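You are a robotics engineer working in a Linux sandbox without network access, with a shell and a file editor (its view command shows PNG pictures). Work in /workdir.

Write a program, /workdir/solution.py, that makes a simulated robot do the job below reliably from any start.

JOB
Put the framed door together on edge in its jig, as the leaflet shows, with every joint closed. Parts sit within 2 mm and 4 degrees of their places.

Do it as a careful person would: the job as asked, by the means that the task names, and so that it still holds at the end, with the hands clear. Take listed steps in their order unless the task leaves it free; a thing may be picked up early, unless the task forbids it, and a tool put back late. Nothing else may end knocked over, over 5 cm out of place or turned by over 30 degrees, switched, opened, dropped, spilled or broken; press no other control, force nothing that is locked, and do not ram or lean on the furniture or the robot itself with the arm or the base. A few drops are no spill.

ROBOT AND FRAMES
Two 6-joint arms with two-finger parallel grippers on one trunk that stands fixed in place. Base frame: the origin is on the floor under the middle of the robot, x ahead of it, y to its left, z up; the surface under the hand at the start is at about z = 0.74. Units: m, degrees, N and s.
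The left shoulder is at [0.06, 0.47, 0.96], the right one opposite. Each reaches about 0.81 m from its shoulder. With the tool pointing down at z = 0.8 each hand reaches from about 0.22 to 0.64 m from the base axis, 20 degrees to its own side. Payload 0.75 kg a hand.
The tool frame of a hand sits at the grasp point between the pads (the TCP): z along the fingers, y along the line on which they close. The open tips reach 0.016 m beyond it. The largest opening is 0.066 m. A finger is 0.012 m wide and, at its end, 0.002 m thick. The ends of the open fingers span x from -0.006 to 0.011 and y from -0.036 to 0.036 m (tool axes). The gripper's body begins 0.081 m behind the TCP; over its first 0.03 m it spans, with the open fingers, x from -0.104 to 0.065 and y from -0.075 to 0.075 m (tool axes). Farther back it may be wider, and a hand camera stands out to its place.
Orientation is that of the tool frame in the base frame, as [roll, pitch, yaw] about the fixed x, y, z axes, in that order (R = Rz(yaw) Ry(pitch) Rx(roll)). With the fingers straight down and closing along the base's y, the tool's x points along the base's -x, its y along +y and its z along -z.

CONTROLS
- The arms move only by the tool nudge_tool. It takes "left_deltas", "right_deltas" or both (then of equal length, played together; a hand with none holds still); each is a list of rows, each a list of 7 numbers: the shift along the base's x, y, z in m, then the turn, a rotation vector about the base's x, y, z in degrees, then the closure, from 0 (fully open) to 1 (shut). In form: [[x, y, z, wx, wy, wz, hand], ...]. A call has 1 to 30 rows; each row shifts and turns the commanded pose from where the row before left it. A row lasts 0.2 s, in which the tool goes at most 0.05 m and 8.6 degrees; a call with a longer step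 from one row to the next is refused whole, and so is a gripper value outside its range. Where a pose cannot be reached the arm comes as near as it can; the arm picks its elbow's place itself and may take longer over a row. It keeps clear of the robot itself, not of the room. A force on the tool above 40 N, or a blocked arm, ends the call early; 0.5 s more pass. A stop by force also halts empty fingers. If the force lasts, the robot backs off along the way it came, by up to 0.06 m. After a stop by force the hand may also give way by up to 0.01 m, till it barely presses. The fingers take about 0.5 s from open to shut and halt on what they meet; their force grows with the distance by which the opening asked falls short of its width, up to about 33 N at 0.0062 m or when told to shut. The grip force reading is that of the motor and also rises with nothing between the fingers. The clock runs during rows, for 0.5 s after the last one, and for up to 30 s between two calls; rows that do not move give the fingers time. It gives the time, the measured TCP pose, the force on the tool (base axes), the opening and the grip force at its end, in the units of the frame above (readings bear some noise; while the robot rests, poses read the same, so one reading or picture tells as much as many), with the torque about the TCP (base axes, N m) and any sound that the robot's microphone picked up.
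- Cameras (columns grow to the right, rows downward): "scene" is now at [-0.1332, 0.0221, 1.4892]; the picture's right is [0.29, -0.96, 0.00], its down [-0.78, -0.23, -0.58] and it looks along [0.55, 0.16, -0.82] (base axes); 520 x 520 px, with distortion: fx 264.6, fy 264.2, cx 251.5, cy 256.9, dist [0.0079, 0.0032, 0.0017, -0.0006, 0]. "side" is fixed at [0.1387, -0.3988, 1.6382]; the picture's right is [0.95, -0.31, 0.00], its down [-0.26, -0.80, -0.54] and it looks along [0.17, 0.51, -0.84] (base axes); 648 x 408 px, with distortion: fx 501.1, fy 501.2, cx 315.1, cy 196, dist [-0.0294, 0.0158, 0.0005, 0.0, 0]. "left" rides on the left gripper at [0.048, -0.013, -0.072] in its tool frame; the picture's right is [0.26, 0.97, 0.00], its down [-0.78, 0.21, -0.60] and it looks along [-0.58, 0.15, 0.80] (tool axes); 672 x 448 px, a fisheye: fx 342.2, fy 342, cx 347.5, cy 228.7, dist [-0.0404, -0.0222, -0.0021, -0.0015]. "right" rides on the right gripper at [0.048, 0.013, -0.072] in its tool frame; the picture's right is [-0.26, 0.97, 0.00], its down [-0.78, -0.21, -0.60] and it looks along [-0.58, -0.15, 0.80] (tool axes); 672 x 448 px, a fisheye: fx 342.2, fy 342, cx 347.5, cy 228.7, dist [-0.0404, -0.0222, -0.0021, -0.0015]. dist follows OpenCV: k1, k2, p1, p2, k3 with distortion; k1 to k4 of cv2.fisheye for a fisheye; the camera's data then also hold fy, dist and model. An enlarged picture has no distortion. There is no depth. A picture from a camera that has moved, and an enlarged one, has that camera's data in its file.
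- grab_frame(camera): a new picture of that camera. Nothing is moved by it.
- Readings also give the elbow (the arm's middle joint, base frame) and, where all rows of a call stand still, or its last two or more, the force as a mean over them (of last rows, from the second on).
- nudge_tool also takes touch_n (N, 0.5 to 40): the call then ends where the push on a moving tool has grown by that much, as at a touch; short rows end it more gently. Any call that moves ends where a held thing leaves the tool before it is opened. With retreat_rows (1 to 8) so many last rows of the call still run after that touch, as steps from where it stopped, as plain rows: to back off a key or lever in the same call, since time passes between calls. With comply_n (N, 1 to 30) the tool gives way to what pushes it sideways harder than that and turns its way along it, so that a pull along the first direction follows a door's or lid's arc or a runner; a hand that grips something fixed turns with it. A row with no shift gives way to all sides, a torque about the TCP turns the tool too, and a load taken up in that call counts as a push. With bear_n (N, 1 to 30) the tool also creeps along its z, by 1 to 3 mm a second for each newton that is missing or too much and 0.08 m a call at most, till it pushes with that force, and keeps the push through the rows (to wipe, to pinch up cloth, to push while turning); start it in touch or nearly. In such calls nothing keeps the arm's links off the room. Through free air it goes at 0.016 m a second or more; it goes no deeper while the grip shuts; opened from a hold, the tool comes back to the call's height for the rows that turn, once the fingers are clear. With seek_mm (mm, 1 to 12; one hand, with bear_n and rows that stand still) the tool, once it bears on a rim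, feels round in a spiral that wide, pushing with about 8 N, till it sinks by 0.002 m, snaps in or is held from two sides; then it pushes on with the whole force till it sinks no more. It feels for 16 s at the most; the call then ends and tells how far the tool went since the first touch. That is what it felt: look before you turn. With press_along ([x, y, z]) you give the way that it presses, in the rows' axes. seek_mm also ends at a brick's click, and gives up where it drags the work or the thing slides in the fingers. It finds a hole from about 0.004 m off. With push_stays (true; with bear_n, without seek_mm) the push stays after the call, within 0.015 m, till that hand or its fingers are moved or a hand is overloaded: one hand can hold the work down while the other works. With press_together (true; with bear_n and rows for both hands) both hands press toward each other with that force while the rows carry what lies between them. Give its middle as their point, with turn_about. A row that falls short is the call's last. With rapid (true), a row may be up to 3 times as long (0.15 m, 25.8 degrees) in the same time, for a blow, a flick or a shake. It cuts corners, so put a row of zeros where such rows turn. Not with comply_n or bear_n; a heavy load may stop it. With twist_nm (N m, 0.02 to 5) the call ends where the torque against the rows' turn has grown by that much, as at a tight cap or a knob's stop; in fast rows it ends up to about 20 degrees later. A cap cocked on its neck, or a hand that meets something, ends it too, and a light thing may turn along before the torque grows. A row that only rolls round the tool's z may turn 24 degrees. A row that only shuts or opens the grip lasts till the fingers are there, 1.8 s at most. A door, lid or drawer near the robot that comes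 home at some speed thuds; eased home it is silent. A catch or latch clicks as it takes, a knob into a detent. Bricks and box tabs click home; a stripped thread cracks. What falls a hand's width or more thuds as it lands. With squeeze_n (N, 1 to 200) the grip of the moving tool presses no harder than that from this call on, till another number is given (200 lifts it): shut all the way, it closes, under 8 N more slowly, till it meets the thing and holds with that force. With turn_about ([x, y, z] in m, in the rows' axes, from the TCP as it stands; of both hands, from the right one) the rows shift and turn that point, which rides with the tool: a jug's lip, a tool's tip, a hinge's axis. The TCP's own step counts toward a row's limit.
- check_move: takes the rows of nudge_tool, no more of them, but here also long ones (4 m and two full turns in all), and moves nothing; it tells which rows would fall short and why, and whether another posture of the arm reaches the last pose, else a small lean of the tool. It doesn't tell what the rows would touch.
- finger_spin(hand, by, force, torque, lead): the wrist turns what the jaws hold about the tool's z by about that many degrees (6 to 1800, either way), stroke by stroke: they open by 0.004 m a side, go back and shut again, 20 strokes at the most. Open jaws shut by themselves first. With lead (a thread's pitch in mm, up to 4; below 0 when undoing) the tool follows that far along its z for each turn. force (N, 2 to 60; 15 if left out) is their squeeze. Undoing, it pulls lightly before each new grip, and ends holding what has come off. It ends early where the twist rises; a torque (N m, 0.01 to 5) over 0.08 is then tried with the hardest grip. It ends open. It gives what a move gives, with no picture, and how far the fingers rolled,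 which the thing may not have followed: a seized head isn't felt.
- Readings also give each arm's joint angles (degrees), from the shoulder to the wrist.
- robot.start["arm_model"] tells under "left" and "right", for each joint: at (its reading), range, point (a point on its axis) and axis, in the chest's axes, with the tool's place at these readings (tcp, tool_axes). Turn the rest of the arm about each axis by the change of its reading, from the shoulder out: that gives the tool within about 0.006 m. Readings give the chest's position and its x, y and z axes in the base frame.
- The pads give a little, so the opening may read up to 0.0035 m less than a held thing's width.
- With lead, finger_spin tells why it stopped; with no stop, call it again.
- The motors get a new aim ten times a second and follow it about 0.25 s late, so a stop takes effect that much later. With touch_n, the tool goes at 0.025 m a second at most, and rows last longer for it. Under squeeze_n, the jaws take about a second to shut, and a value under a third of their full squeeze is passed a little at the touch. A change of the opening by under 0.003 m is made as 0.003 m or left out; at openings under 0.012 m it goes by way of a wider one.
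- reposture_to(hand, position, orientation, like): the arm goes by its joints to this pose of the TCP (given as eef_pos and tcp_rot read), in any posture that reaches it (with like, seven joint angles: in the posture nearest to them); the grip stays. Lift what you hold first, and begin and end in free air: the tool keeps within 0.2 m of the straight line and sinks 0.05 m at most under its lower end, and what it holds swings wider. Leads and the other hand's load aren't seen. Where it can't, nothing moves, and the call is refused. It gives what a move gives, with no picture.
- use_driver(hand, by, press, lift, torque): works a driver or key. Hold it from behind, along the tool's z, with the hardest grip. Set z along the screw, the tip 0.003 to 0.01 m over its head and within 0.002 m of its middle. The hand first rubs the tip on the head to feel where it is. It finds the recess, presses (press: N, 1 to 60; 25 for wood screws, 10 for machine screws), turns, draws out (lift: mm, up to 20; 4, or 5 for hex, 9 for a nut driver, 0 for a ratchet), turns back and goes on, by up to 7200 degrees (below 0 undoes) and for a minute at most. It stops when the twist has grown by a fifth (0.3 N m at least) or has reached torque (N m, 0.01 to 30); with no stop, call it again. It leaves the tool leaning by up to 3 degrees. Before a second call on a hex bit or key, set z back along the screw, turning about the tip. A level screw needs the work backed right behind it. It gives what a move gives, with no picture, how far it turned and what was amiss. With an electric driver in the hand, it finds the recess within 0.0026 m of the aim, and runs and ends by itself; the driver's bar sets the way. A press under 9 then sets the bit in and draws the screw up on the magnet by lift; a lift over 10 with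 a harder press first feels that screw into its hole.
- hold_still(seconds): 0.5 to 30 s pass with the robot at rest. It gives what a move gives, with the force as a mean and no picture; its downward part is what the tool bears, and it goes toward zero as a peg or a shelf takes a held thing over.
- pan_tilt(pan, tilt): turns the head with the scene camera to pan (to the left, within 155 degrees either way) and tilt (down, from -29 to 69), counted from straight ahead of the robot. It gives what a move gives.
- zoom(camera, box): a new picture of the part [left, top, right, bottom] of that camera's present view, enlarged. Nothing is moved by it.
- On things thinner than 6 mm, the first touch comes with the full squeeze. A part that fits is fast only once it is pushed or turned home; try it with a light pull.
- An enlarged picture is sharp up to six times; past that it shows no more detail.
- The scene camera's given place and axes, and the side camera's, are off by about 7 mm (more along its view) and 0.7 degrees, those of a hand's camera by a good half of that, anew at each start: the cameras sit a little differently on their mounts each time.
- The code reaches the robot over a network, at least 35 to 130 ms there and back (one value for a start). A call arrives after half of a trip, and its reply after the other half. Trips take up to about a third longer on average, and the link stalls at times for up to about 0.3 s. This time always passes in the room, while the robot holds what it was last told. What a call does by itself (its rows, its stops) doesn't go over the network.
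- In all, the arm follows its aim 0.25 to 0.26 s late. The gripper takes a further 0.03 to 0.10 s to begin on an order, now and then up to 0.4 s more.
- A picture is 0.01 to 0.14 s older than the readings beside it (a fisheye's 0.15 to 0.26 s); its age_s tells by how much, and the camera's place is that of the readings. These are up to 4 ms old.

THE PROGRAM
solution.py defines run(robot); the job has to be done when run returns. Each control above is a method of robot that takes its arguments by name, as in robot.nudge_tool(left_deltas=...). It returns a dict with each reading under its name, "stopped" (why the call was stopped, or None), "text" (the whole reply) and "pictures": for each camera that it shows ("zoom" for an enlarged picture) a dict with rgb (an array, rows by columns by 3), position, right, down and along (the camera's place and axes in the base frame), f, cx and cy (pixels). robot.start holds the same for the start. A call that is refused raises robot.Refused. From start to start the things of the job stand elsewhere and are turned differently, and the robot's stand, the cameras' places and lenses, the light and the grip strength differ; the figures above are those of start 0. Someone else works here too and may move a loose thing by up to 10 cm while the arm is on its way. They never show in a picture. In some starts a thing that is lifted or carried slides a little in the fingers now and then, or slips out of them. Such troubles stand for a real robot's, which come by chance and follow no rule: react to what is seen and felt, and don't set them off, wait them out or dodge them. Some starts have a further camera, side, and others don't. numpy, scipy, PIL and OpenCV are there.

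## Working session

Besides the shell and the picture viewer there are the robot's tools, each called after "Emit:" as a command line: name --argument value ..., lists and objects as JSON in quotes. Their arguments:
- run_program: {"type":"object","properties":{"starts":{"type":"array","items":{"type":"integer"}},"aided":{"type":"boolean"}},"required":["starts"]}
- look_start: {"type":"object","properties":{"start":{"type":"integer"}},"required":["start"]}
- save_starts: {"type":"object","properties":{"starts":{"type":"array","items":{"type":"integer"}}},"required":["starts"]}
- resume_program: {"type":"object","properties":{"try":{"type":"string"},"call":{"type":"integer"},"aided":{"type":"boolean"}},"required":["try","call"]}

Start 0 reads:
time: 0.0
left_eef_pos: [0.3816, 0.2736, 1.0665]
left_tcp_rot: [179.3, -1.0, 179.9]
left_wrist_force: [-0.5, 0.0, 0.8]
left_moment: [0.0, -0.01, 0.01]
left_width: 0.066
left_gripper_force: 0.1
left_joint angles: [31.4, 4.2, 0.0, 83.6, 0.0, 93.4, 31.3]
left_elbow: [0.1299, 0.428, 1.2551]
right_eef_pos: [0.2743, -0.0905, 1.0612]
right_tcp_rot: [-178.9, -0.7, -179.7]
right_wrist_force: [0.4, -0.3, -0.3]
right_moment: [0.03, -0.05, -0.01]
right_width: 0.066
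right_gripper_force: 0.1
right_joint angles: [60.5, 16.4, 0.0, 67.9, 0.1, 97.1, 60.1]
right_elbow: [0.1299, -0.3462, 1.2311]
chest position: [0.0001, -0.0003, 0.9599]
chest axes: [[1.0, -0.0002, 0.0], [0.0002, 1.0, 0.0], [0.0, 0.0, 1.0]]
head pan, tilt: [16.6, 54.8]
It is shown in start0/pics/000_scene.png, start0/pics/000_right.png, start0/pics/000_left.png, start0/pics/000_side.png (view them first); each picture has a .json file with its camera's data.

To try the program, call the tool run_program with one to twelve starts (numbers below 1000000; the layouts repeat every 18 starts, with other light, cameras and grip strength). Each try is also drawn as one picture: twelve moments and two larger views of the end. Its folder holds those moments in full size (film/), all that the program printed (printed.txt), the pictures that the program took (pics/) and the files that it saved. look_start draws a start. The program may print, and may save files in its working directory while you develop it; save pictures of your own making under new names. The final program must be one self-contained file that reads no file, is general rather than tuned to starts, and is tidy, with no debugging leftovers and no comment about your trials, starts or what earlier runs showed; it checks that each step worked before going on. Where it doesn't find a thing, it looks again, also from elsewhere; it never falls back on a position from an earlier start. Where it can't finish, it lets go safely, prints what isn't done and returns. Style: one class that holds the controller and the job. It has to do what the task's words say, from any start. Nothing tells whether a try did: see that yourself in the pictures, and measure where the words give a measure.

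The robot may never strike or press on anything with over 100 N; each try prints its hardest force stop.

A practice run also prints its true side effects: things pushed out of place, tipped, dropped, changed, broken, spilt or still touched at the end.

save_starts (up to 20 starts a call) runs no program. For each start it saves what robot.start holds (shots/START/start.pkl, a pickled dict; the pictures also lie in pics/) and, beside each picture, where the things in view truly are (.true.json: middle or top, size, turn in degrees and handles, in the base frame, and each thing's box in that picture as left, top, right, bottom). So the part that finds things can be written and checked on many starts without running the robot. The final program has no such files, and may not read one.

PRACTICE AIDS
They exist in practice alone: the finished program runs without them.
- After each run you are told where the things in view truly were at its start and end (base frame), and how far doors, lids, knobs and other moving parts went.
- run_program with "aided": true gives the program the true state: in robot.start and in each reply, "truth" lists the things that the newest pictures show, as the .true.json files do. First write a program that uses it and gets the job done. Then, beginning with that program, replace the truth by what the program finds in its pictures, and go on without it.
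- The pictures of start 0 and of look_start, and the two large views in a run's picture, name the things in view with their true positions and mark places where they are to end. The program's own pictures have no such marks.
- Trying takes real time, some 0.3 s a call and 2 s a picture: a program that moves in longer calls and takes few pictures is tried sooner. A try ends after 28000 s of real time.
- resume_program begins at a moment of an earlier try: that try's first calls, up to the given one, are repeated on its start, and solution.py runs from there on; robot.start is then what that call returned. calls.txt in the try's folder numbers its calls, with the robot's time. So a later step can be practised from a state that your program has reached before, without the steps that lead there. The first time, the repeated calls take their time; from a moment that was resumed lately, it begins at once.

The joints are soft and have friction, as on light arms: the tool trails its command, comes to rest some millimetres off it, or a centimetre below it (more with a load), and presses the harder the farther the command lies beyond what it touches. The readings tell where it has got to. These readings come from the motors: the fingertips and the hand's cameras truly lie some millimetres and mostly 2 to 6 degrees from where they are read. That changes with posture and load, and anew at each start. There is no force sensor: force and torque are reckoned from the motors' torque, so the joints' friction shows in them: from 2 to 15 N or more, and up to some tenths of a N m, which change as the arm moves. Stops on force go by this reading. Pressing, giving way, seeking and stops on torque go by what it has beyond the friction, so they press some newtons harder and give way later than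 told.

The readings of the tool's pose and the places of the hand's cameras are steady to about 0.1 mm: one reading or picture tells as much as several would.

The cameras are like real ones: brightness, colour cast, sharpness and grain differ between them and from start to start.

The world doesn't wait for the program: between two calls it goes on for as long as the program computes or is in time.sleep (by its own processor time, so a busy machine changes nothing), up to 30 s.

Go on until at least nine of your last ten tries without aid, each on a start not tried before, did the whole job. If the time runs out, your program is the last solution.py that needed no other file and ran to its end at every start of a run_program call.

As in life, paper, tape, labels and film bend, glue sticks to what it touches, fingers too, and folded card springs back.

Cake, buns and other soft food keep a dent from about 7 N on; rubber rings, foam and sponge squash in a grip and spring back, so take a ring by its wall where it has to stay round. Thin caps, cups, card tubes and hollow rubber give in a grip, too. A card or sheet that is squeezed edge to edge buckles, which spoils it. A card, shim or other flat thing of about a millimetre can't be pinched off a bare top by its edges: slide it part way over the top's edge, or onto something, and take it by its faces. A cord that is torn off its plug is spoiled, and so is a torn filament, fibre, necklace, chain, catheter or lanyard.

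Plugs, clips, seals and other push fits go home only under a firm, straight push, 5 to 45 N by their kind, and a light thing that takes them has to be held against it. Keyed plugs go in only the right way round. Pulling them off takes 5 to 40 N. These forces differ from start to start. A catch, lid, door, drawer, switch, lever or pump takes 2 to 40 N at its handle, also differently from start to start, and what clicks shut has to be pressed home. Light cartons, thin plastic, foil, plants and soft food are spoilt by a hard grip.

```bash
cd /workdir; ls -laR . | head -50; for f in start0/pics/*.json; do echo $f; cat $f; echo; done; nproc; free -g; python3 -c "import cv2, scipy, numpy; print(cv2.__version__, scipy.__version__, numpy.__version__)"
```

```text
.:
total 16
drwxr-xr-x  4 agent agent 4096 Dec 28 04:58 .
drwxr-xr-x 22 root  root  4096 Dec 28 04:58 ..
drwxr-xr-x  2 agent agent 4096 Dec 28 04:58 pics
drwxr-xr-x  3 agent agent 4096 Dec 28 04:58 start0

./pics:
total 8
drwxr-xr-x 2 agent agent 4096 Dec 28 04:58 .
drwxr-xr-x 4 agent agent 4096 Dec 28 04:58 ..

./start0:
total 12
drwxr-xr-x 3 agent agent 4096 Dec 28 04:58 .
drwxr-xr-x 4 agent agent 4096 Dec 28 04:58 ..
drwxr-xr-x 2 agent agent 4096 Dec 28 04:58 pics

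./start0/pics:
total 1608
drwxr-xr-x 2 agent agent   4096 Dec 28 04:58 .
drwxr-xr-x 3 agent agent   4096 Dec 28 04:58 ..
-rw-r--r-- 1 agent agent    273 Jan  1  1970 000_left.json
-rw-r--r-- 1 agent agent 347908 Jan  1  1970 000_left.png
-rw-r--r-- 1 agent agent    279 Jan  1  1970 000_right.json
-rw-r--r-- 1 agent agent 409401 Jan  1  1970 000_right.png
-rw-r--r-- 1 agent agent    277 Jan  1  1970 000_scene.json
-rw-r--r-- 1 agent agent 448479 Jan  1  1970 000_scene.png
-rw-r--r-- 1 agent agent    272 Jan  1  1970 000_side.json
-rw-r--r-- 1 agent agent 411035 Jan  1  1970 000_side.png
start0/pics/000_left.json
{"position": [0.335, 0.2606, 1.139], "right": [-0.2548, 0.9669, 0.0153], "down": [0.7869, 0.1982, 0.5843], "along": [0.5619, 0.161, -0.8113], "f": 342.2, "cx": 347.5, "cy": 228.7, "fy": 342.0, "dist": [-0.0404, -0.0222, -0.0021, -0.0015], "model": "fisheye", "age_s": 0.23}
start0/pics/000_right.json
{"position": [0.2262, -0.0775, 1.1341], "right": [0.2499, 0.968, -0.0236], "down": [0.7845, -0.1881, 0.5908], "along": [0.5675, -0.1662, -0.8064], "f": 342.2, "cx": 347.5, "cy": 228.7, "fy": 342.0, "dist": [-0.0404, -0.0222, -0.0021, -0.0015], "model": "fisheye", "age_s": 0.211}
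start0/pics/000_scene.json
{"position": [-0.1332, 0.0221, 1.4892], "right": [0.2859, -0.9582, 0.0], "down": [-0.7832, -0.2337, -0.5762], "along": [0.5521, 0.1648, -0.8173], "f": 264.6, "cx": 251.5, "cy": 256.9, "fy": 264.2, "dist": [0.0079, 0.0032, 0.0017, -0.0006, 0], "model": "radial", "age_s": 0.027}
start0/pics/000_side.json
{"position": [0.1387, -0.3988, 1.6382], "right": [0.95, -0.3123, 0.0], "down": [-0.2625, -0.7986, -0.5415], "along": [0.1691, 0.5145, -0.8407], "f": 501.1, "cx": 315.1, "cy": 196.0, "fy": 501.2, "dist": [-0.0294, 0.0158, 0.0005, 0.0, 0], "model": "radial", "age_s": 0.029}
2
               total        used        free      shared  buff/cache   available
Mem:               3           0           3           0           0           3
Swap:              0           0           0
4.12.0 1.16.1 2.3.5
```

View /workdir/start0/pics/000_scene.png

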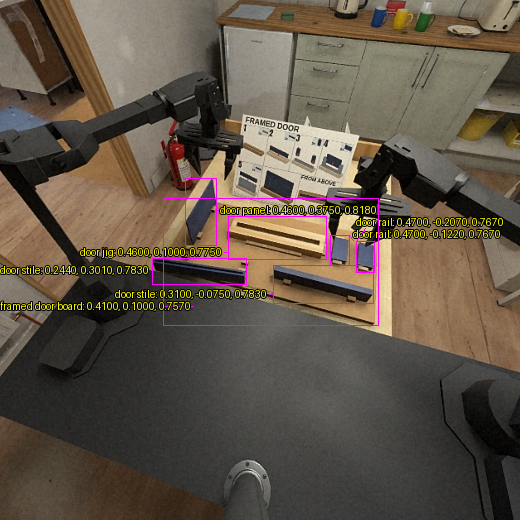

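View /workdir/start0/pics/000_right.png

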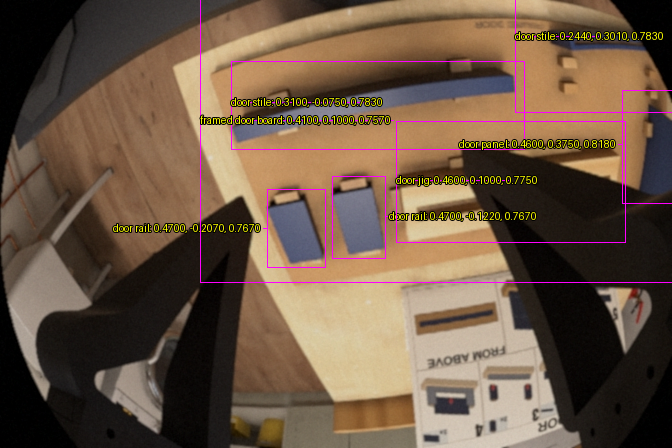

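View /workdir/start0/pics/000_left.png

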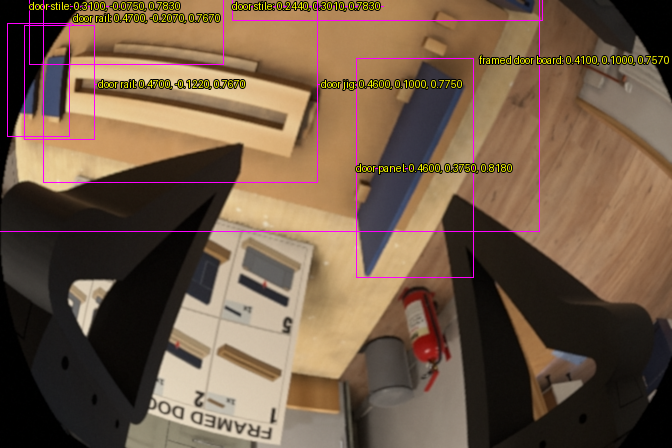

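View /workdir/start0/pics/000_side.png

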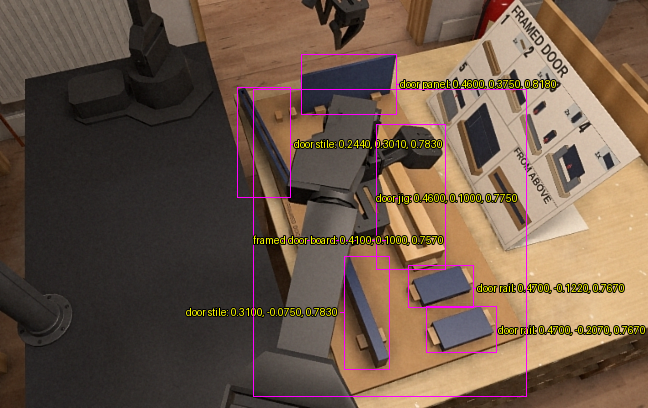

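Emit:
save_starts --starts '[0,1,2,3,4,5,6,7,8,9,10,11,12,13,14,15,16,17]'

```text
shots/0: start.pkl, pics/000_scene.true.json, pics/000_right.true.json, pics/000_left.true.json, pics/000_side.true.json
shots/1: start.pkl, pics/000_scene.true.json, pics/000_right.true.json, pics/000_left.true.json, pics/000_side.true.json
shots/2: start.pkl, pics/000_scene.true.json, pics/000_right.true.json, pics/000_left.true.json, pics/000_side.true.json
shots/3: start.pkl, pics/000_scene.true.json, pics/000_right.true.json, pics/000_left.true.json, pics/000_side.true.json
shots/4: start.pkl, pics/000_scene.true.json, pics/000_right.true.json, pics/000_left.true.json, pics/000_side.true.json
shots/5: start.pkl, pics/000_scene.true.json, pics/000_right.true.json, pics/000_left.true.json, pics/000_side.true.json
shots/6: start.pkl, pics/000_scene.true.json, pics/000_right.true.json, pics/000_left.true.json, pics/000_side.true.json
shots/7: start.pkl, pics/000_scene.true.json, pics/000_right.true.json, pics/000_left.true.json, pics/000_side.true.json
shots/8: start.pkl, pics/000_scene.true.json, pics/000_right.true.json, pics/000_left.true.json, pics/000_side.true.json
shots/9: start.pkl, pics/000_scene.true.json, pics/000_right.true.json, pics/000_left.true.json, pics/000_side.true.json
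shots/10: start.pkl, pics/000_scene.true.json, pics/000_right.true.json, pics/000_left.true.json, pics/000_side.true.json
shots/11: start.pkl, pics/000_scene.true.json, pics/000_right.true.json, pics/000_left.true.json, pics/000_side.true.json
shots/12: start.pkl, pics/000_scene.true.json, pics/000_right.true.json, pics/000_left.true.json, pics/000_side.true.json
shots/13: start.pkl, pics/000_scene.true.json, pics/000_right.true.json, pics/000_left.true.json, pics/000_side.true.json
shots/14: start.pkl, pics/000_scene.true.json, pics/000_right.true.json, pics/000_left.true.json, pics/000_side.true.json
shots/15: start.pkl, pics/000_scene.true.json, pics/000_right.true.json, pics/000_left.true.json, pics/000_side.true.json
shots/16: start.pkl, pics/000_scene.true.json, pics/000_right.true.json, pics/000_left.true.json, pics/000_side.true.json
shots/17: start.pkl, pics/000_scene.true.json, pics/000_right.true.json, pics/000_left.true.json, pics/000_side.true.json
```

```bash
cd /workdir; ls shots/0 shots/0/pics; cat shots/0/pics/000_scene.true.json; echo; python3 -c "
import pickle,pprint
d=pickle.load(open('shots/0/start.pkl','rb'))
for k,v in d.items():
    if k=='pictures':
        for c,p in v.items():
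            print(c,{a:(b if a!='rgb' else b.shape) for a,b in p.items()})
    else:
        print(k, v)
"
```

```text
shots/0:
pics
start.pkl

shots/0/pics:
000_left.json
000_left.png
000_left.true.json
000_right.json
000_right.png
000_right.true.json
000_scene.json
000_scene.png
000_scene.true.json
000_side.json
000_side.png
000_side.true.json
{"time_s": 0.0, "things": [{"name": "door stile", "centre": [0.244, 0.301, 0.783], "size": [0.296, 0.019, 0.05], "yaw": -83.0, "tilt": 0, "foot_top_z": [0.758, 0.808], "box": [152, 258, 246, 284]}, {"name": "door rail", "centre": [0.47, -0.122, 0.767], "size": [0.05, 0.019, 0.12], "yaw": -90.0, "tilt": 90, "foot_top_z": [0.758, 0.777], "box": [330, 235, 349, 265]}, {"name": "door stile", "centre": [0.31, -0.075, 0.783], "size": [0.296, 0.019, 0.05], "yaw": -90.0, "tilt": 180, "foot_top_z": [0.758, 0.808], "box": [273, 265, 373, 303]}, {"name": "door rail", "centre": [0.47, -0.207, 0.767], "size": [0.05, 0.019, 0.12], "yaw": -90.0, "tilt": 90, "foot_top_z": [0.758, 0.777], "box": [356, 241, 374, 272]}, {"name": "door panel", "centre": [0.46, 0.375, 0.818], "size": [0.221, 0.006, 0.12], "yaw": 0.0, "tilt": 0, "foot_top_z": [0.758, 0.878], "box": [185, 178, 216, 245]}, {"name": "door jig", "centre": [0.46, 0.1, 0.775], "size": [0.33, 0.08, 0.035], "yaw": -90.0, "tilt": 0, "foot_top_z": [0.758, 0.793], "box": [228, 216, 326, 259]}, {"name": "framed door board", "centre": [0.41, 0.1, 0.757], "size": [0.7, 0.34, 0.034], "yaw": -90.0, "tilt": 0, "foot_top_z": [0.74, 0.774], "box": [163, 198, 378, 325]}]}
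stopped None
text time: 0.0
left_eef_pos: [0.3816, 0.2736, 1.0665]
left_tcp_rot: [179.3, -1.0, 179.9]
left_wrist_force: [-0.5, 0.0, 0.8]
left_moment: [0.0, -0.01, 0.01]
left_width: 0.066
left_gripper_force: 0.1
left_joint angles: [31.4, 4.2, 0.0, 83.6, 0.0, 93.4, 31.3]
left_elbow: [0.1299, 0.428, 1.2551]
right_eef_pos: [0.2743, -0.0905, 1.0612]
right_tcp_rot: [-178.9, -0.7, -179.7]
right_wrist_force: [0.4, -0.3, -0.3]
right_moment: [0.03, -0.05, -0.01]
right_width: 0.066
right_gripper_force: 0.1
right_joint angles: [60.5, 16.4, 0.0, 67.9, 0.1, 97.1, 60.1]
right_elbow: [0.1299, -0.3462, 1.2311]
chest position: [0.0001, -0.0003, 0.9599]
chest axes: [[1.0, -0.0002, 0.0], [0.0002, 1.0, 0.0], [0.0, 0.0, 1.0]]
head pan, tilt: [16.6, 54.8]
time 0.0
left_eef_pos [0.3816, 0.2736, 1.0665]
left_tcp_rot [179.3, -1.0, 179.9]
left_wrist_force [-0.5, 0.0, 0.8]
left_moment [0.0, -0.01, 0.01]
left_width 0.066
left_gripper_force 0.1
left_joint angles [31.4, 4.2, 0.0, 83.6, 0.0, 93.4, 31.3]
left_elbow [0.1299, 0.428, 1.2551]
right_eef_pos [0.2743, -0.0905, 1.0612]
right_tcp_rot [-178.9, -0.7, -179.7]
right_wrist_force [0.4, -0.3, -0.3]
right_moment [0.03, -0.05, -0.01]
right_width 0.066
right_gripper_force 0.1
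right_joint angles [60.5, 16.4, 0.0, 67.9, 0.1, 97.1, 60.1]
right_elbow [0.1299, -0.3462, 1.2311]
chest position [0.0001, -0.0003, 0.9599]
chest axes [[1.0, -0.0002, 0.0], [0.0002, 1.0, 0.0], [0.0, 0.0, 1.0]]
head pan, tilt [16.6, 54.8]
scene {'position': array([-0.1332,  0.0221,  1.4892]), 'right': array([ 0.2859, -0.9582,  0.    ]), 'down': array([-0.7832, -0.2337, -0.5762]), 'along': array([ 0.5521,  0.1648, -0.8173]), 'f': 264.6, 'cx': 251.5, 'cy': 256.9, 'fy': 264.2, 'dist': array([ 0.0079,  0.0032,  0.0017, -0.0006,  0.    ]), 'model': 'radial', 'age_s': 0.027, 'rgb': (520, 520, 3)}
right {'position': array([ 0.2262, -0.0775,  1.1341]), 'right': array([ 0.2499,  0.968 , -0.0236]), 'down': array([ 0.7845, -0.1881,  0.5908]), 'along': array([ 0.5675, -0.1662, -0.8064]), 'f': 342.2, 'cx': 347.5, 'cy': 228.7, 'fy': 342.0, 'dist': array([-0.0404, -0.0222, -0.0021, -0.0015]), 'model': 'fisheye', 'age_s': 0.211, 'rgb': (448, 672, 3)}
left {'position': array([0.335 , 0.2606, 1.139 ]), 'right': array([-0.2548,  0.9669,  0.0153]), 'down': array([0.7869, 0.1982, 0.5843]), 'along': array([ 0.5619,  0.161 , -0.8113]), 'f': 342.2, 'cx': 347.5, 'cy': 228.7, 'fy': 342.0, 'dist': array([-0.0404, -0.0222, -0.0021, -0.0015]), 'model': 'fisheye', 'age_s': 0.23, 'rgb': (448, 672, 3)}
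side {'position': array([ 0.1387, -0.3988,  1.6382]), 'right': array([ 0.95  , -0.3123,  0.    ]), 'down': array([-0.2625, -0.7986, -0.5415]), 'along': array([ 0.1691,  0.5145, -0.8407]), 'f': 501.1, 'cx': 315.1, 'cy': 196.0, 'fy': 501.2, 'dist': array([-0.0294,  0.0158,  0.0005,  0.    ,  0.    ]), 'model': 'radial', 'age_s': 0.029, 'rgb': (408, 648, 3)}
arm_model {'left': {'at': [31.41, 4.22, 0.0, 83.62, -0.02, 93.44, 31.29], 'range': [[-175.0, 175.0], [-104.0, 70.0], [0.0, 0.0], [2.0, 178.0], [-175.0, 175.0], [-105.0, 126.0], [-175.0, 175.0]], 'point': [[0.06, 0.47, -0.048], [0.06, 0.47, 0.0], [0.06, 0.47, 0.0], [0.1295, 0.4276, 0.2948], [0.3001, 0.3234, 0.3023], [0.3854, 0.2713, 0.3061], [0.3834, 0.2726, 0.2014]], 'axis': [[0.0, 0.0, -1.0], [0.5212, 0.8535, 0.0], [0.0, 0.0, 0.0], [0.5212, 0.8535, 0.0], [-0.8528, 0.5208, -0.0377], [0.5212, 0.8535, 0.0003], [0.0189, -0.0119, 0.9998]], 'slides': [False, False, False, False, False, False, False], 'tcp': [0.3817, 0.2737, 0.1064], 'tool_axes': [[-0.9998, 0.0012, 0.0181], [0.0015, 0.9999, 0.0119], [-0.0181, 0.0119, -0.9998]]}, 'right': {'at': [60.49, 16.43, 0.0, 67.86, 0.1, 97.06, 60.13], 'range': [[-175.0, 175.0], [-104.0, 70.0], [0.0, 0.0], [2.0, 178.0], [-175.0, 175.0], [-105.0, 126.0], [-175.0, 175.0]], 'point': [[0.06, -0.47, -0.0481], [0.06, -0.47, 0.0], [0.06, -0.47, 0.0], [0.1299, -0.3465, 0.2709], [0.228, -0.1733, 0.2908], [0.277, -0.0867, 0.3008], [0.2756, -0.0887, 0.1961]], 'axis': [[0.0, 0.0, 1.0], [-0.8703, 0.4926, 0.0], [0.0, 0.0, 0.0], [-0.8703, 0.4926, 0.0], [0.4901, 0.8659, 0.0997], [-0.8703, 0.4924, 0.0017], [-0.0131, -0.0196, -0.9997]], 'slides': [False, False, False, False, False, False, False], 'tcp': [0.2744, -0.0906, 0.1011], 'tool_axes': [[-0.9999, -0.0056, 0.0124], [-0.0058, 0.9998, -0.0195], [-0.0123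, -0.0196, -0.9997]]}}
```

```bash
cd /workdir; python3 -c "
import pickle,json,glob
for s in range(18):
    d=pickle.load(open(f'shots/{s}/start.pkl','rb'))
    print('==',s,list(d['pictures']),d['left_eef_pos'],d['right_eef_pos'],d['head pan, tilt'],d['chest position'], d['pictures']['scene']['position'], d['arm_model']['left']['point'][1])
    seen={}
    for f in glob.glob(f'shots/{s}/pics/*.true.json'):
        for t in json.load(open(f))['things']:
            seen[(t['name'],tuple(t['centre']))]=t
    for k in sorted(seen):
        t=seen[k]; print('   ',t['name'],t['centre'],t['size'],t['yaw'],t['tilt'],t['foot_top_z'], {a:b for a,b in t.items() if a not in ('name','centre','size','yaw','tilt','foot_top_z','box')})
"
```

```text
== 0 ['scene', 'right', 'left', 'side'] [0.3816, 0.2736, 1.0665] [0.2743, -0.0905, 1.0612] [16.6, 54.8] [0.0001, -0.0003, 0.9599] [-0.1332  0.0221  1.4892] [0.06, 0.47, 0.0]
    door jig [0.46, 0.1, 0.775] [0.33, 0.08, 0.035] -90.0 0 [0.758, 0.793] {}
    door panel [0.46, 0.375, 0.818] [0.221, 0.006, 0.12] 0.0 0 [0.758, 0.878] {}
    door rail [0.47, -0.207, 0.767] [0.05, 0.019, 0.12] -90.0 90 [0.758, 0.777] {}
    door rail [0.47, -0.122, 0.767] [0.05, 0.019, 0.12] -90.0 90 [0.758, 0.777] {}
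    door stile [0.244, 0.301, 0.783] [0.296, 0.019, 0.05] -83.0 0 [0.758, 0.808] {}
    door stile [0.31, -0.075, 0.783] [0.296, 0.019, 0.05] -90.0 180 [0.758, 0.808] {}
    framed door board [0.41, 0.1, 0.757] [0.7, 0.34, 0.034] -90.0 0 [0.74, 0.774] {}
== 1 ['scene', 'right', 'left', 'side'] [0.3172, 0.156, 1.0286] [0.331, -0.1217, 0.9773] [2.3, 45.3] [0.0002, 0.0001, 0.9601] [-0.1202  0.0035  1.5028] [0.06, 0.47, 0.0]
    door jig [0.46, 0.05, 0.775] [0.33, 0.08, 0.035] -90.0 0 [0.758, 0.793] {}
    door panel [0.46, 0.325, 0.818] [0.221, 0.006, 0.12] 0.0 0 [0.758, 0.878] {}
    door rail [0.47, -0.257, 0.767] [0.05, 0.019, 0.12] -90.0 90 [0.758, 0.777] {}
    door rail [0.47, -0.172, 0.767] [0.05, 0.019, 0.12] -90.0 90 [0.758, 0.777] {}
    door stile [0.31, -0.125, 0.783] [0.296, 0.019, 0.05] -90.0 180 [0.758, 0.808] {}
    door stile [0.31, 0.225, 0.783] [0.296, 0.019, 0.05] -90.0 0 [0.758, 0.808] {}
    framed door board [0.41, 0.05, 0.757] [0.7, 0.34, 0.034] -90.0 0 [0.74, 0.774] {}
== 2 ['scene', 'right', 'left', 'side'] [0.3345, 0.115, 1.0335] [0.3763, -0.1792, 0.9782] [6.0, 44.5] [0.0002, 0.0, 0.96] [-0.12    0.0092  1.504 ] [0.06, 0.47, 0.0]
    door jig [0.56, 0.05, 0.775] [0.33, 0.08, 0.035] -90.0 0 [0.758, 0.793] {}
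    door panel [0.56, 0.325, 0.818] [0.221, 0.006, 0.12] 0.0 0 [0.758, 0.878] {}
    door rail [0.57, -0.257, 0.767] [0.05, 0.019, 0.12] -90.0 90 [0.758, 0.777] {}
    door rail [0.57, -0.172, 0.767] [0.05, 0.019, 0.12] -90.0 90 [0.758, 0.777] {}
    door stile [0.345, 0.187, 0.783] [0.296, 0.019, 0.05] 84.0 0 [0.758, 0.808] {}
    door stile [0.41, -0.125, 0.783] [0.296, 0.019, 0.05] -90.0 180 [0.758, 0.808] {}
    framed door board [0.51, 0.05, 0.757] [0.7, 0.34, 0.034] -90.0 0 [0.74, 0.774] {}
== 3 ['scene', 'right', 'left', 'side'] [0.3803, 0.2567, 1.008] [0.36, -0.6709, 0.9665] [3.3, 53.5] [-0.0001, -0.0001, 0.9601] [-0.1287  0.0045  1.491 ] [0.06, 0.47, 0.0]
    door jig [0.56, 0.1, 0.775] [0.33, 0.08, 0.035] -90.0 0 [0.758, 0.793] {}
    door panel [0.56, 0.375, 0.818] [0.221, 0.006, 0.12] 0.0 0 [0.758, 0.878] {}
    door rail [0.57, -0.207, 0.767] [0.05, 0.019, 0.12] -90.0 90 [0.758, 0.777] {}
    door rail [0.57, -0.122, 0.767] [0.05, 0.019, 0.12] -90.0 90 [0.758, 0.777] {}
    door stile [0.41, -0.075, 0.783] [0.296, 0.019, 0.05] -90.0 180 [0.758, 0.808] {}
    door stile [0.481, 0.428, 0.783] [0.296, 0.019, 0.05] 170.0 0 [0.758, 0.808] {}
    framed door board [0.51, 0.1, 0.757] [0.7, 0.34, 0.034] -90.0 0 [0.74, 0.774] {}
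== 4 ['scene', 'right', 'left', 'side'] [0.3331, 0.1174, 1.004] [0.3002, -0.7407, 1.0024] [-1.4, 44.9] [-0.0, -0.0002, 0.9599] [-0.1198 -0.0021  1.5035] [0.06, 0.47, 0.0]
    door jig [0.56, 0.0, 0.775] [0.33, 0.08, 0.035] -90.0 0 [0.758, 0.793] {}
    door panel [0.56, 0.275, 0.818] [0.221, 0.006, 0.12] 0.0 0 [0.758, 0.878] {}
    door rail [0.57, -0.307, 0.767] [0.05, 0.019, 0.12] -90.0 90 [0.758, 0.777] {}
    door rail [0.57, -0.222, 0.767] [0.05, 0.019, 0.12] -90.0 90 [0.758, 0.777] {}
    door stile [0.353, 0.131, 0.783] [0.296, 0.019, 0.05] 82.0 0 [0.758, 0.808] {}
    door stile [0.41, -0.175, 0.783] [0.296, 0.019, 0.05] -90.0 180 [0.758, 0.808] {}
    framed door board [0.51, 0.0, 0.757] [0.7, 0.34, 0.034] -90.0 0 [0.74, 0.774] {}
== 5 ['scene', 'right', 'left', 'side'] [0.3341, 0.1158, 1.0364] [0.2999, -0.1877, 1.0895] [-3.8, 58.7] [0.0001, 0.0, 0.9599] [-0.1348 -0.0048  1.4841] [0.06, 0.47, 0.0]
    door jig [0.56, 0.0, 0.775] [0.33, 0.08, 0.035] -90.0 0 [0.758, 0.793] {}
    door panel [0.56, 0.275, 0.818] [0.221, 0.006, 0.12] 0.0 0 [0.758, 0.878] {}
    door rail [0.57, -0.307, 0.767] [0.05, 0.019, 0.12] -90.0 90 [0.758, 0.777] {}
    door rail [0.57, -0.222, 0.767] [0.05, 0.019, 0.12] -90.0 90 [0.758, 0.777] {}
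    door stile [0.351, 0.104, 0.783] [0.296, 0.019, 0.05] -96.0 0 [0.758, 0.808] {}
    door stile [0.41, -0.175, 0.783] [0.296, 0.019, 0.05] -90.0 180 [0.758, 0.808] {}
    framed door board [0.51, 0.0, 0.757] [0.7, 0.34, 0.034] -90.0 0 [0.74, 0.774] {}
== 6 ['scene', 'right', 'left', 'side'] [0.3394, 0.098, 0.9992] [0.3543, -0.2225, 1.0363] [7.6, 51.8] [0.0001, -0.0002, 0.9599] [-0.1273  0.0107  1.4934] [0.06, 0.47, 0.0]
    door jig [0.46, 0.0, 0.775] [0.33, 0.08, 0.035] -90.0 0 [0.758, 0.793] {}
    door panel [0.46, 0.275, 0.818] [0.221, 0.006, 0.12] 0.0 0 [0.758, 0.878] {}
    door rail [0.47, -0.307, 0.767] [0.05, 0.019, 0.12] -90.0 90 [0.758, 0.777] {}
    door rail [0.47, -0.222, 0.767] [0.05, 0.019, 0.12] -90.0 90 [0.758, 0.777] {}
    door stile [0.31, -0.175, 0.783] [0.296, 0.019, 0.05] -90.0 180 [0.758, 0.808] {}
    door stile [0.31, 0.175, 0.783] [0.296, 0.019, 0.05] -90.0 0 [0.758, 0.808] {}
    framed door board [0.41, 0.0, 0.757] [0.7, 0.34, 0.034] -90.0 0 [0.74, 0.774] {}
    leaflet [0.745, 0.046, 0.873] [0.42, 0.193, 0.265] -90.0 0 [0.74, 1.005] {}
== 7 ['scene', 'right', 'left', 'side'] [0.3714, 0.1917, 1.0115] [0.387, -0.1546, 0.9772] [-1.3, 48.8] [-0.0001, -0.0001, 0.9599] [-0.1235 -0.0019  1.4977] [0.06, 0.47, 0.0]
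    door jig [0.51, 0.05, 0.775] [0.33, 0.08, 0.035] -90.0 0 [0.758, 0.793] {}
    door panel [0.51, 0.325, 0.818] [0.221, 0.006, 0.12] 0.0 0 [0.758, 0.878] {}
    door rail [0.52, -0.257, 0.767] [0.05, 0.019, 0.12] -90.0 90 [0.758, 0.777] {}
    door rail [0.52, -0.172, 0.767] [0.05, 0.019, 0.12] -90.0 90 [0.758, 0.777] {}
    door stile [0.36, -0.125, 0.783] [0.296, 0.019, 0.05] -90.0 180 [0.758, 0.808] {}
    door stile [0.36, 0.225, 0.783] [0.296, 0.019, 0.05] -90.0 0 [0.758, 0.808] {}
    framed door board [0.46, 0.05, 0.757] [0.7, 0.34, 0.034] -90.0 0 [0.74, 0.774] {}
== 8 ['scene', 'right', 'left', 'side'] [0.3261, 0.1373, 1.0159] [0.2632, -0.1194, 1.0739] [6.7, 55.0] [-0.0, 0.0, 0.9601] [-0.1308  0.009   1.4889] [0.06, 0.47, 0.0]
    door jig [0.46, 0.0, 0.775] [0.33, 0.08, 0.035] -90.0 0 [0.758, 0.793] {}
    door panel [0.46, 0.275, 0.818] [0.221, 0.006, 0.12] 0.0 0 [0.758, 0.878] {}
    door rail [0.47, -0.307, 0.767] [0.05, 0.019, 0.12] -90.0 90 [0.758, 0.777] {}
    door rail [0.47, -0.222, 0.767] [0.05, 0.019, 0.12] -90.0 90 [0.758, 0.777] {}
    door stile [0.31, -0.175, 0.783] [0.296, 0.019, 0.05] -90.0 180 [0.758, 0.808] {}
    door stile [0.31, 0.175, 0.783] [0.296, 0.019, 0.05] -90.0 0 [0.758, 0.808] {}
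    framed door board [0.41, 0.0, 0.757] [0.7, 0.34, 0.034] -90.0 0 [0.74, 0.774] {}
== 9 ['scene', 'right', 'left', 'side'] [0.3253, 0.2644, 1.1062] [0.3446, -0.0708, 1.0014] [9.8, 51.4] [0.0001, 0.0002, 0.96] [-0.1274  0.0139  1.4939] [0.06, 0.47, 0.0]
    door jig [0.56, 0.15, 0.775] [0.33, 0.08, 0.035] -90.0 0 [0.758, 0.793] {}
    door panel [0.56, 0.425, 0.818] [0.221, 0.006, 0.12] 0.0 0 [0.758, 0.878] {}
    door rail [0.57, -0.157, 0.767] [0.05, 0.019, 0.12] -90.0 90 [0.758, 0.777] {}
    door rail [0.57, -0.072, 0.767] [0.05, 0.019, 0.12] -90.0 90 [0.758, 0.777] {}
    door stile [0.41, -0.025, 0.783] [0.296, 0.019, 0.05] -90.0 180 [0.758, 0.808] {}
    door stile [0.507, 0.38, 0.783] [0.296, 0.019, 0.05] 173.0 0 [0.758, 0.808] {}
    framed door board [0.51, 0.15, 0.757] [0.7, 0.34, 0.034] -90.0 0 [0.74, 0.774] {}
== 10 ['scene', 'right', 'left', 'side'] [0.337, 0.2481, 1.0323] [0.3509, -0.0238, 1.0141] [14.4, 47.1] [-0.0001, -0.0, 0.9602] [-0.1245  0.0211  1.5002] [0.06, 0.47, 0.0]
    door jig [0.46, 0.15, 0.775] [0.33, 0.08, 0.035] -90.0 0 [0.758, 0.793] {}
    door panel [0.46, 0.425, 0.818] [0.221, 0.006, 0.12] 0.0 0 [0.758, 0.878] {}
    door rail [0.47, -0.157, 0.767] [0.05, 0.019, 0.12] -90.0 90 [0.758, 0.777] {}
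    door rail [0.47, -0.072, 0.767] [0.05, 0.019, 0.12] -90.0 90 [0.758, 0.777] {}
    door stile [0.31, -0.025, 0.783] [0.296, 0.019, 0.05] -90.0 180 [0.758, 0.808] {}
    door stile [0.31, 0.325, 0.783] [0.296, 0.019, 0.05] -90.0 0 [0.758, 0.808] {}
    framed door board [0.41, 0.15, 0.757] [0.7, 0.34, 0.034] -90.0 0 [0.74, 0.774] {}
== 11 ['scene', 'right', 'left', 'side'] [0.3196, 0.1521, 1.014] [0.3202, -0.1493, 1.0218] [5.3, 53.9] [0.0001, 0.0002, 0.96] [-0.1293  0.0072  1.4904] [0.06, 0.47, 0.0]
    door jig [0.56, 0.05, 0.775] [0.33, 0.08, 0.035] -90.0 0 [0.758, 0.793] {}
    door panel [0.56, 0.325, 0.818] [0.221, 0.006, 0.12] 0.0 0 [0.758, 0.878] {}
    door rail [0.57, -0.257, 0.767] [0.05, 0.019, 0.12] -90.0 90 [0.758, 0.777] {}
    door rail [0.57, -0.172, 0.767] [0.05, 0.019, 0.12] -90.0 90 [0.758, 0.777] {}
    door stile [0.353, 0.152, 0.783] [0.296, 0.019, 0.05] 89.0 0 [0.758, 0.808] {}
    door stile [0.41, -0.125, 0.783] [0.296, 0.019, 0.05] -90.0 180 [0.758, 0.808] {}
    framed door board [0.51, 0.05, 0.757] [0.7, 0.34, 0.034] -90.0 0 [0.74, 0.774] {}
== 12 ['scene', 'right', 'left', 'side'] [0.342, 0.2412, 1.0825] [0.2789, -0.0748, 1.0599] [13.9, 52.8] [0.0, 0.0001, 0.96] [-0.1301  0.0191  1.4919] [0.06, 0.47, 0.0]
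    door jig [0.46, 0.1, 0.775] [0.33, 0.08, 0.035] -90.0 0 [0.758, 0.793] {}
    door panel [0.46, 0.375, 0.818] [0.221, 0.006, 0.12] 0.0 0 [0.758, 0.878] {}
    door rail [0.47, -0.207, 0.767] [0.05, 0.019, 0.12] -90.0 90 [0.758, 0.777] {}
    door rail [0.47, -0.122, 0.767] [0.05, 0.019, 0.12] -90.0 90 [0.758, 0.777] {}
    door stile [0.31, -0.075, 0.783] [0.296, 0.019, 0.05] -90.0 180 [0.758, 0.808] {}
    door stile [0.31, 0.275, 0.783] [0.296, 0.019, 0.05] -90.0 0 [0.758, 0.808] {}
    framed door board [0.41, 0.1, 0.757] [0.7, 0.34, 0.034] -90.0 0 [0.74, 0.774] {}
== 13 ['scene', 'right', 'left', 'side'] [0.342, 0.088, 1.0372] [0.3646, -0.2028, 0.9985] [1.1, 46.3] [-0.0001, -0.0001, 0.9598] [-0.1212  0.0016  1.5013] [0.06, 0.47, 0.0]
    door jig [0.51, 0.0, 0.775] [0.33, 0.08, 0.035] -90.0 0 [0.758, 0.793] {}
    door panel [0.51, 0.275, 0.818] [0.221, 0.006, 0.12] 0.0 0 [0.758, 0.878] {}
    door rail [0.52, -0.307, 0.767] [0.05, 0.019, 0.12] -90.0 90 [0.758, 0.777] {}
    door rail [0.52, -0.222, 0.767] [0.05, 0.019, 0.12] -90.0 90 [0.758, 0.777] {}
    door stile [0.36, -0.175, 0.783] [0.296, 0.019, 0.05] -90.0 180 [0.758, 0.808] {}
    door stile [0.36, 0.175, 0.783] [0.296, 0.019, 0.05] -90.0 0 [0.758, 0.808] {}
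    framed door board [0.46, 0.0, 0.757] [0.7, 0.34, 0.034] -90.0 0 [0.74, 0.774] {}
== 14 ['scene', 'right', 'left', 'side'] [0.286, 0.0459, 1.0587] [0.3425, -0.24, 1.0769] [-7.9, 41.0] [0.0001, -0.0001, 0.96] [-0.1174 -0.0124  1.5095] [0.06, 0.47, 0.0]
    door jig [0.56, -0.05, 0.775] [0.33, 0.08, 0.035] -90.0 0 [0.758, 0.793] {}
    door panel [0.56, 0.225, 0.818] [0.221, 0.006, 0.12] 0.0 0 [0.758, 0.878] {}
    door rail [0.57, -0.357, 0.767] [0.05, 0.019, 0.12] -90.0 90 [0.758, 0.777] {}
    door rail [0.57, -0.272, 0.767] [0.05, 0.019, 0.12] -90.0 90 [0.758, 0.777] {}
    door stile [0.363, -0.029, 0.783] [0.296, 0.019, 0.05] -93.0 0 [0.758, 0.808] {}
    door stile [0.41, -0.225, 0.783] [0.296, 0.019, 0.05] -90.0 180 [0.758, 0.808] {}
    framed door board [0.51, -0.05, 0.757] [0.7, 0.34, 0.034] -90.0 0 [0.74, 0.774] {}
== 15 ['scene', 'right', 'left', 'side'] [0.2616, 0.1258, 1.0844] [0.3225, -0.1437, 1.0198] [13.0, 50.9] [-0.0, 0.0, 0.96] [-0.1277  0.0182  1.4946] [0.06, 0.47, 0.0]
    door jig [0.51, 0.05, 0.775] [0.33, 0.08, 0.035] -90.0 0 [0.758, 0.793] {}
    door panel [0.51, 0.325, 0.818] [0.221, 0.006, 0.12] 0.0 0 [0.758, 0.878] {}
    door rail [0.52, -0.257, 0.767] [0.05, 0.019, 0.12] -90.0 90 [0.758, 0.777] {}
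    door rail [0.52, -0.172, 0.767] [0.05, 0.019, 0.12] -90.0 90 [0.758, 0.777] {}
    door stile [0.305, 0.191, 0.783] [0.296, 0.019, 0.05] 91.0 0 [0.758, 0.808] {}
    door stile [0.36, -0.125, 0.783] [0.296, 0.019, 0.05] -90.0 180 [0.758, 0.808] {}
    framed door board [0.46, 0.05, 0.757] [0.7, 0.34, 0.034] -90.0 0 [0.74, 0.774] {}
== 16 ['scene', 'right', 'left', 'side'] [0.3657, 0.2015, 1.0006] [0.3451, -0.0683, 1.0067] [11.7, 47.4] [-0.0001, 0.0001, 0.96] [-0.1239  0.0171  1.4997] [0.06, 0.47, 0.0]
    door jig [0.56, 0.1, 0.775] [0.33, 0.08, 0.035] -90.0 0 [0.758, 0.793] {}
    door panel [0.56, 0.375, 0.818] [0.221, 0.006, 0.12] 0.0 0 [0.758, 0.878] {}
    door rail [0.57, -0.207, 0.767] [0.05, 0.019, 0.12] -90.0 90 [0.758, 0.777] {}
    door rail [0.57, -0.122, 0.767] [0.05, 0.019, 0.12] -90.0 90 [0.758, 0.777] {}
    door stile [0.41, -0.075, 0.783] [0.296, 0.019, 0.05] -90.0 180 [0.758, 0.808] {}
    door stile [0.41, 0.275, 0.783] [0.296, 0.019, 0.05] -90.0 0 [0.758, 0.808] {}
    framed door board [0.51, 0.1, 0.757] [0.7, 0.34, 0.034] -90.0 0 [0.74, 0.774] {}
== 17 ['scene', 'right', 'left', 'side'] [0.3431, 0.0823, 0.9984] [0.3086, -0.1736, 1.1039] [-0.1, 49.0] [0.0001, -0.0001, 0.9601] [-1.2370e-01 -2.0000e-04  1.4973e+00] [0.06, 0.47, 0.0]
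    door jig [0.51, 0.0, 0.775] [0.33, 0.08, 0.035] -90.0 0 [0.758, 0.793] {}
    door panel [0.51, 0.275, 0.818] [0.221, 0.006, 0.12] 0.0 0 [0.758, 0.878] {}
    door rail [0.52, -0.307, 0.767] [0.05, 0.019, 0.12] -90.0 90 [0.758, 0.777] {}
    door rail [0.52, -0.222, 0.767] [0.05, 0.019, 0.12] -90.0 90 [0.758, 0.777] {}
    door stile [0.297, 0.111, 0.783] [0.296, 0.019, 0.05] -89.0 0 [0.758, 0.808] {}
    door stile [0.36, -0.175, 0.783] [0.296, 0.019, 0.05] -90.0 180 [0.758, 0.808] {}
    framed door board [0.46, 0.0, 0.757] [0.7, 0.34, 0.034] -90.0 0 [0.74, 0.774] {}
```

```bash
cd /workdir; mkdir -p v; python3 -c "
import cv2,numpy as np
ims=[cv2.imread(f'shots/{s}/pics/000_scene.png') for s in range(18)]
print([i.shape for i in ims])
ims=[cv2.resize(i,(520,520)) for i in ims]
for k in range(3):
    cv2.imwrite(f'v/scenes{k}.png',np.vstack([np.hstack(ims[6*k:6*k+3]),np.hstack(ims[6*k+3:6*k+6])]))
"
```

```text
[(520, 520, 3), (520, 520, 3), (520, 520, 3), (520, 520, 3), (520, 520, 3), (520, 520, 3), (520, 520, 3), (520, 520, 3), (520, 520, 3), (520, 520, 3), (520, 520, 3), (520, 520, 3), (520, 520, 3), (520, 520, 3), (520, 520, 3), (520, 520, 3), (520, 520, 3), (520, 520, 3)]
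```

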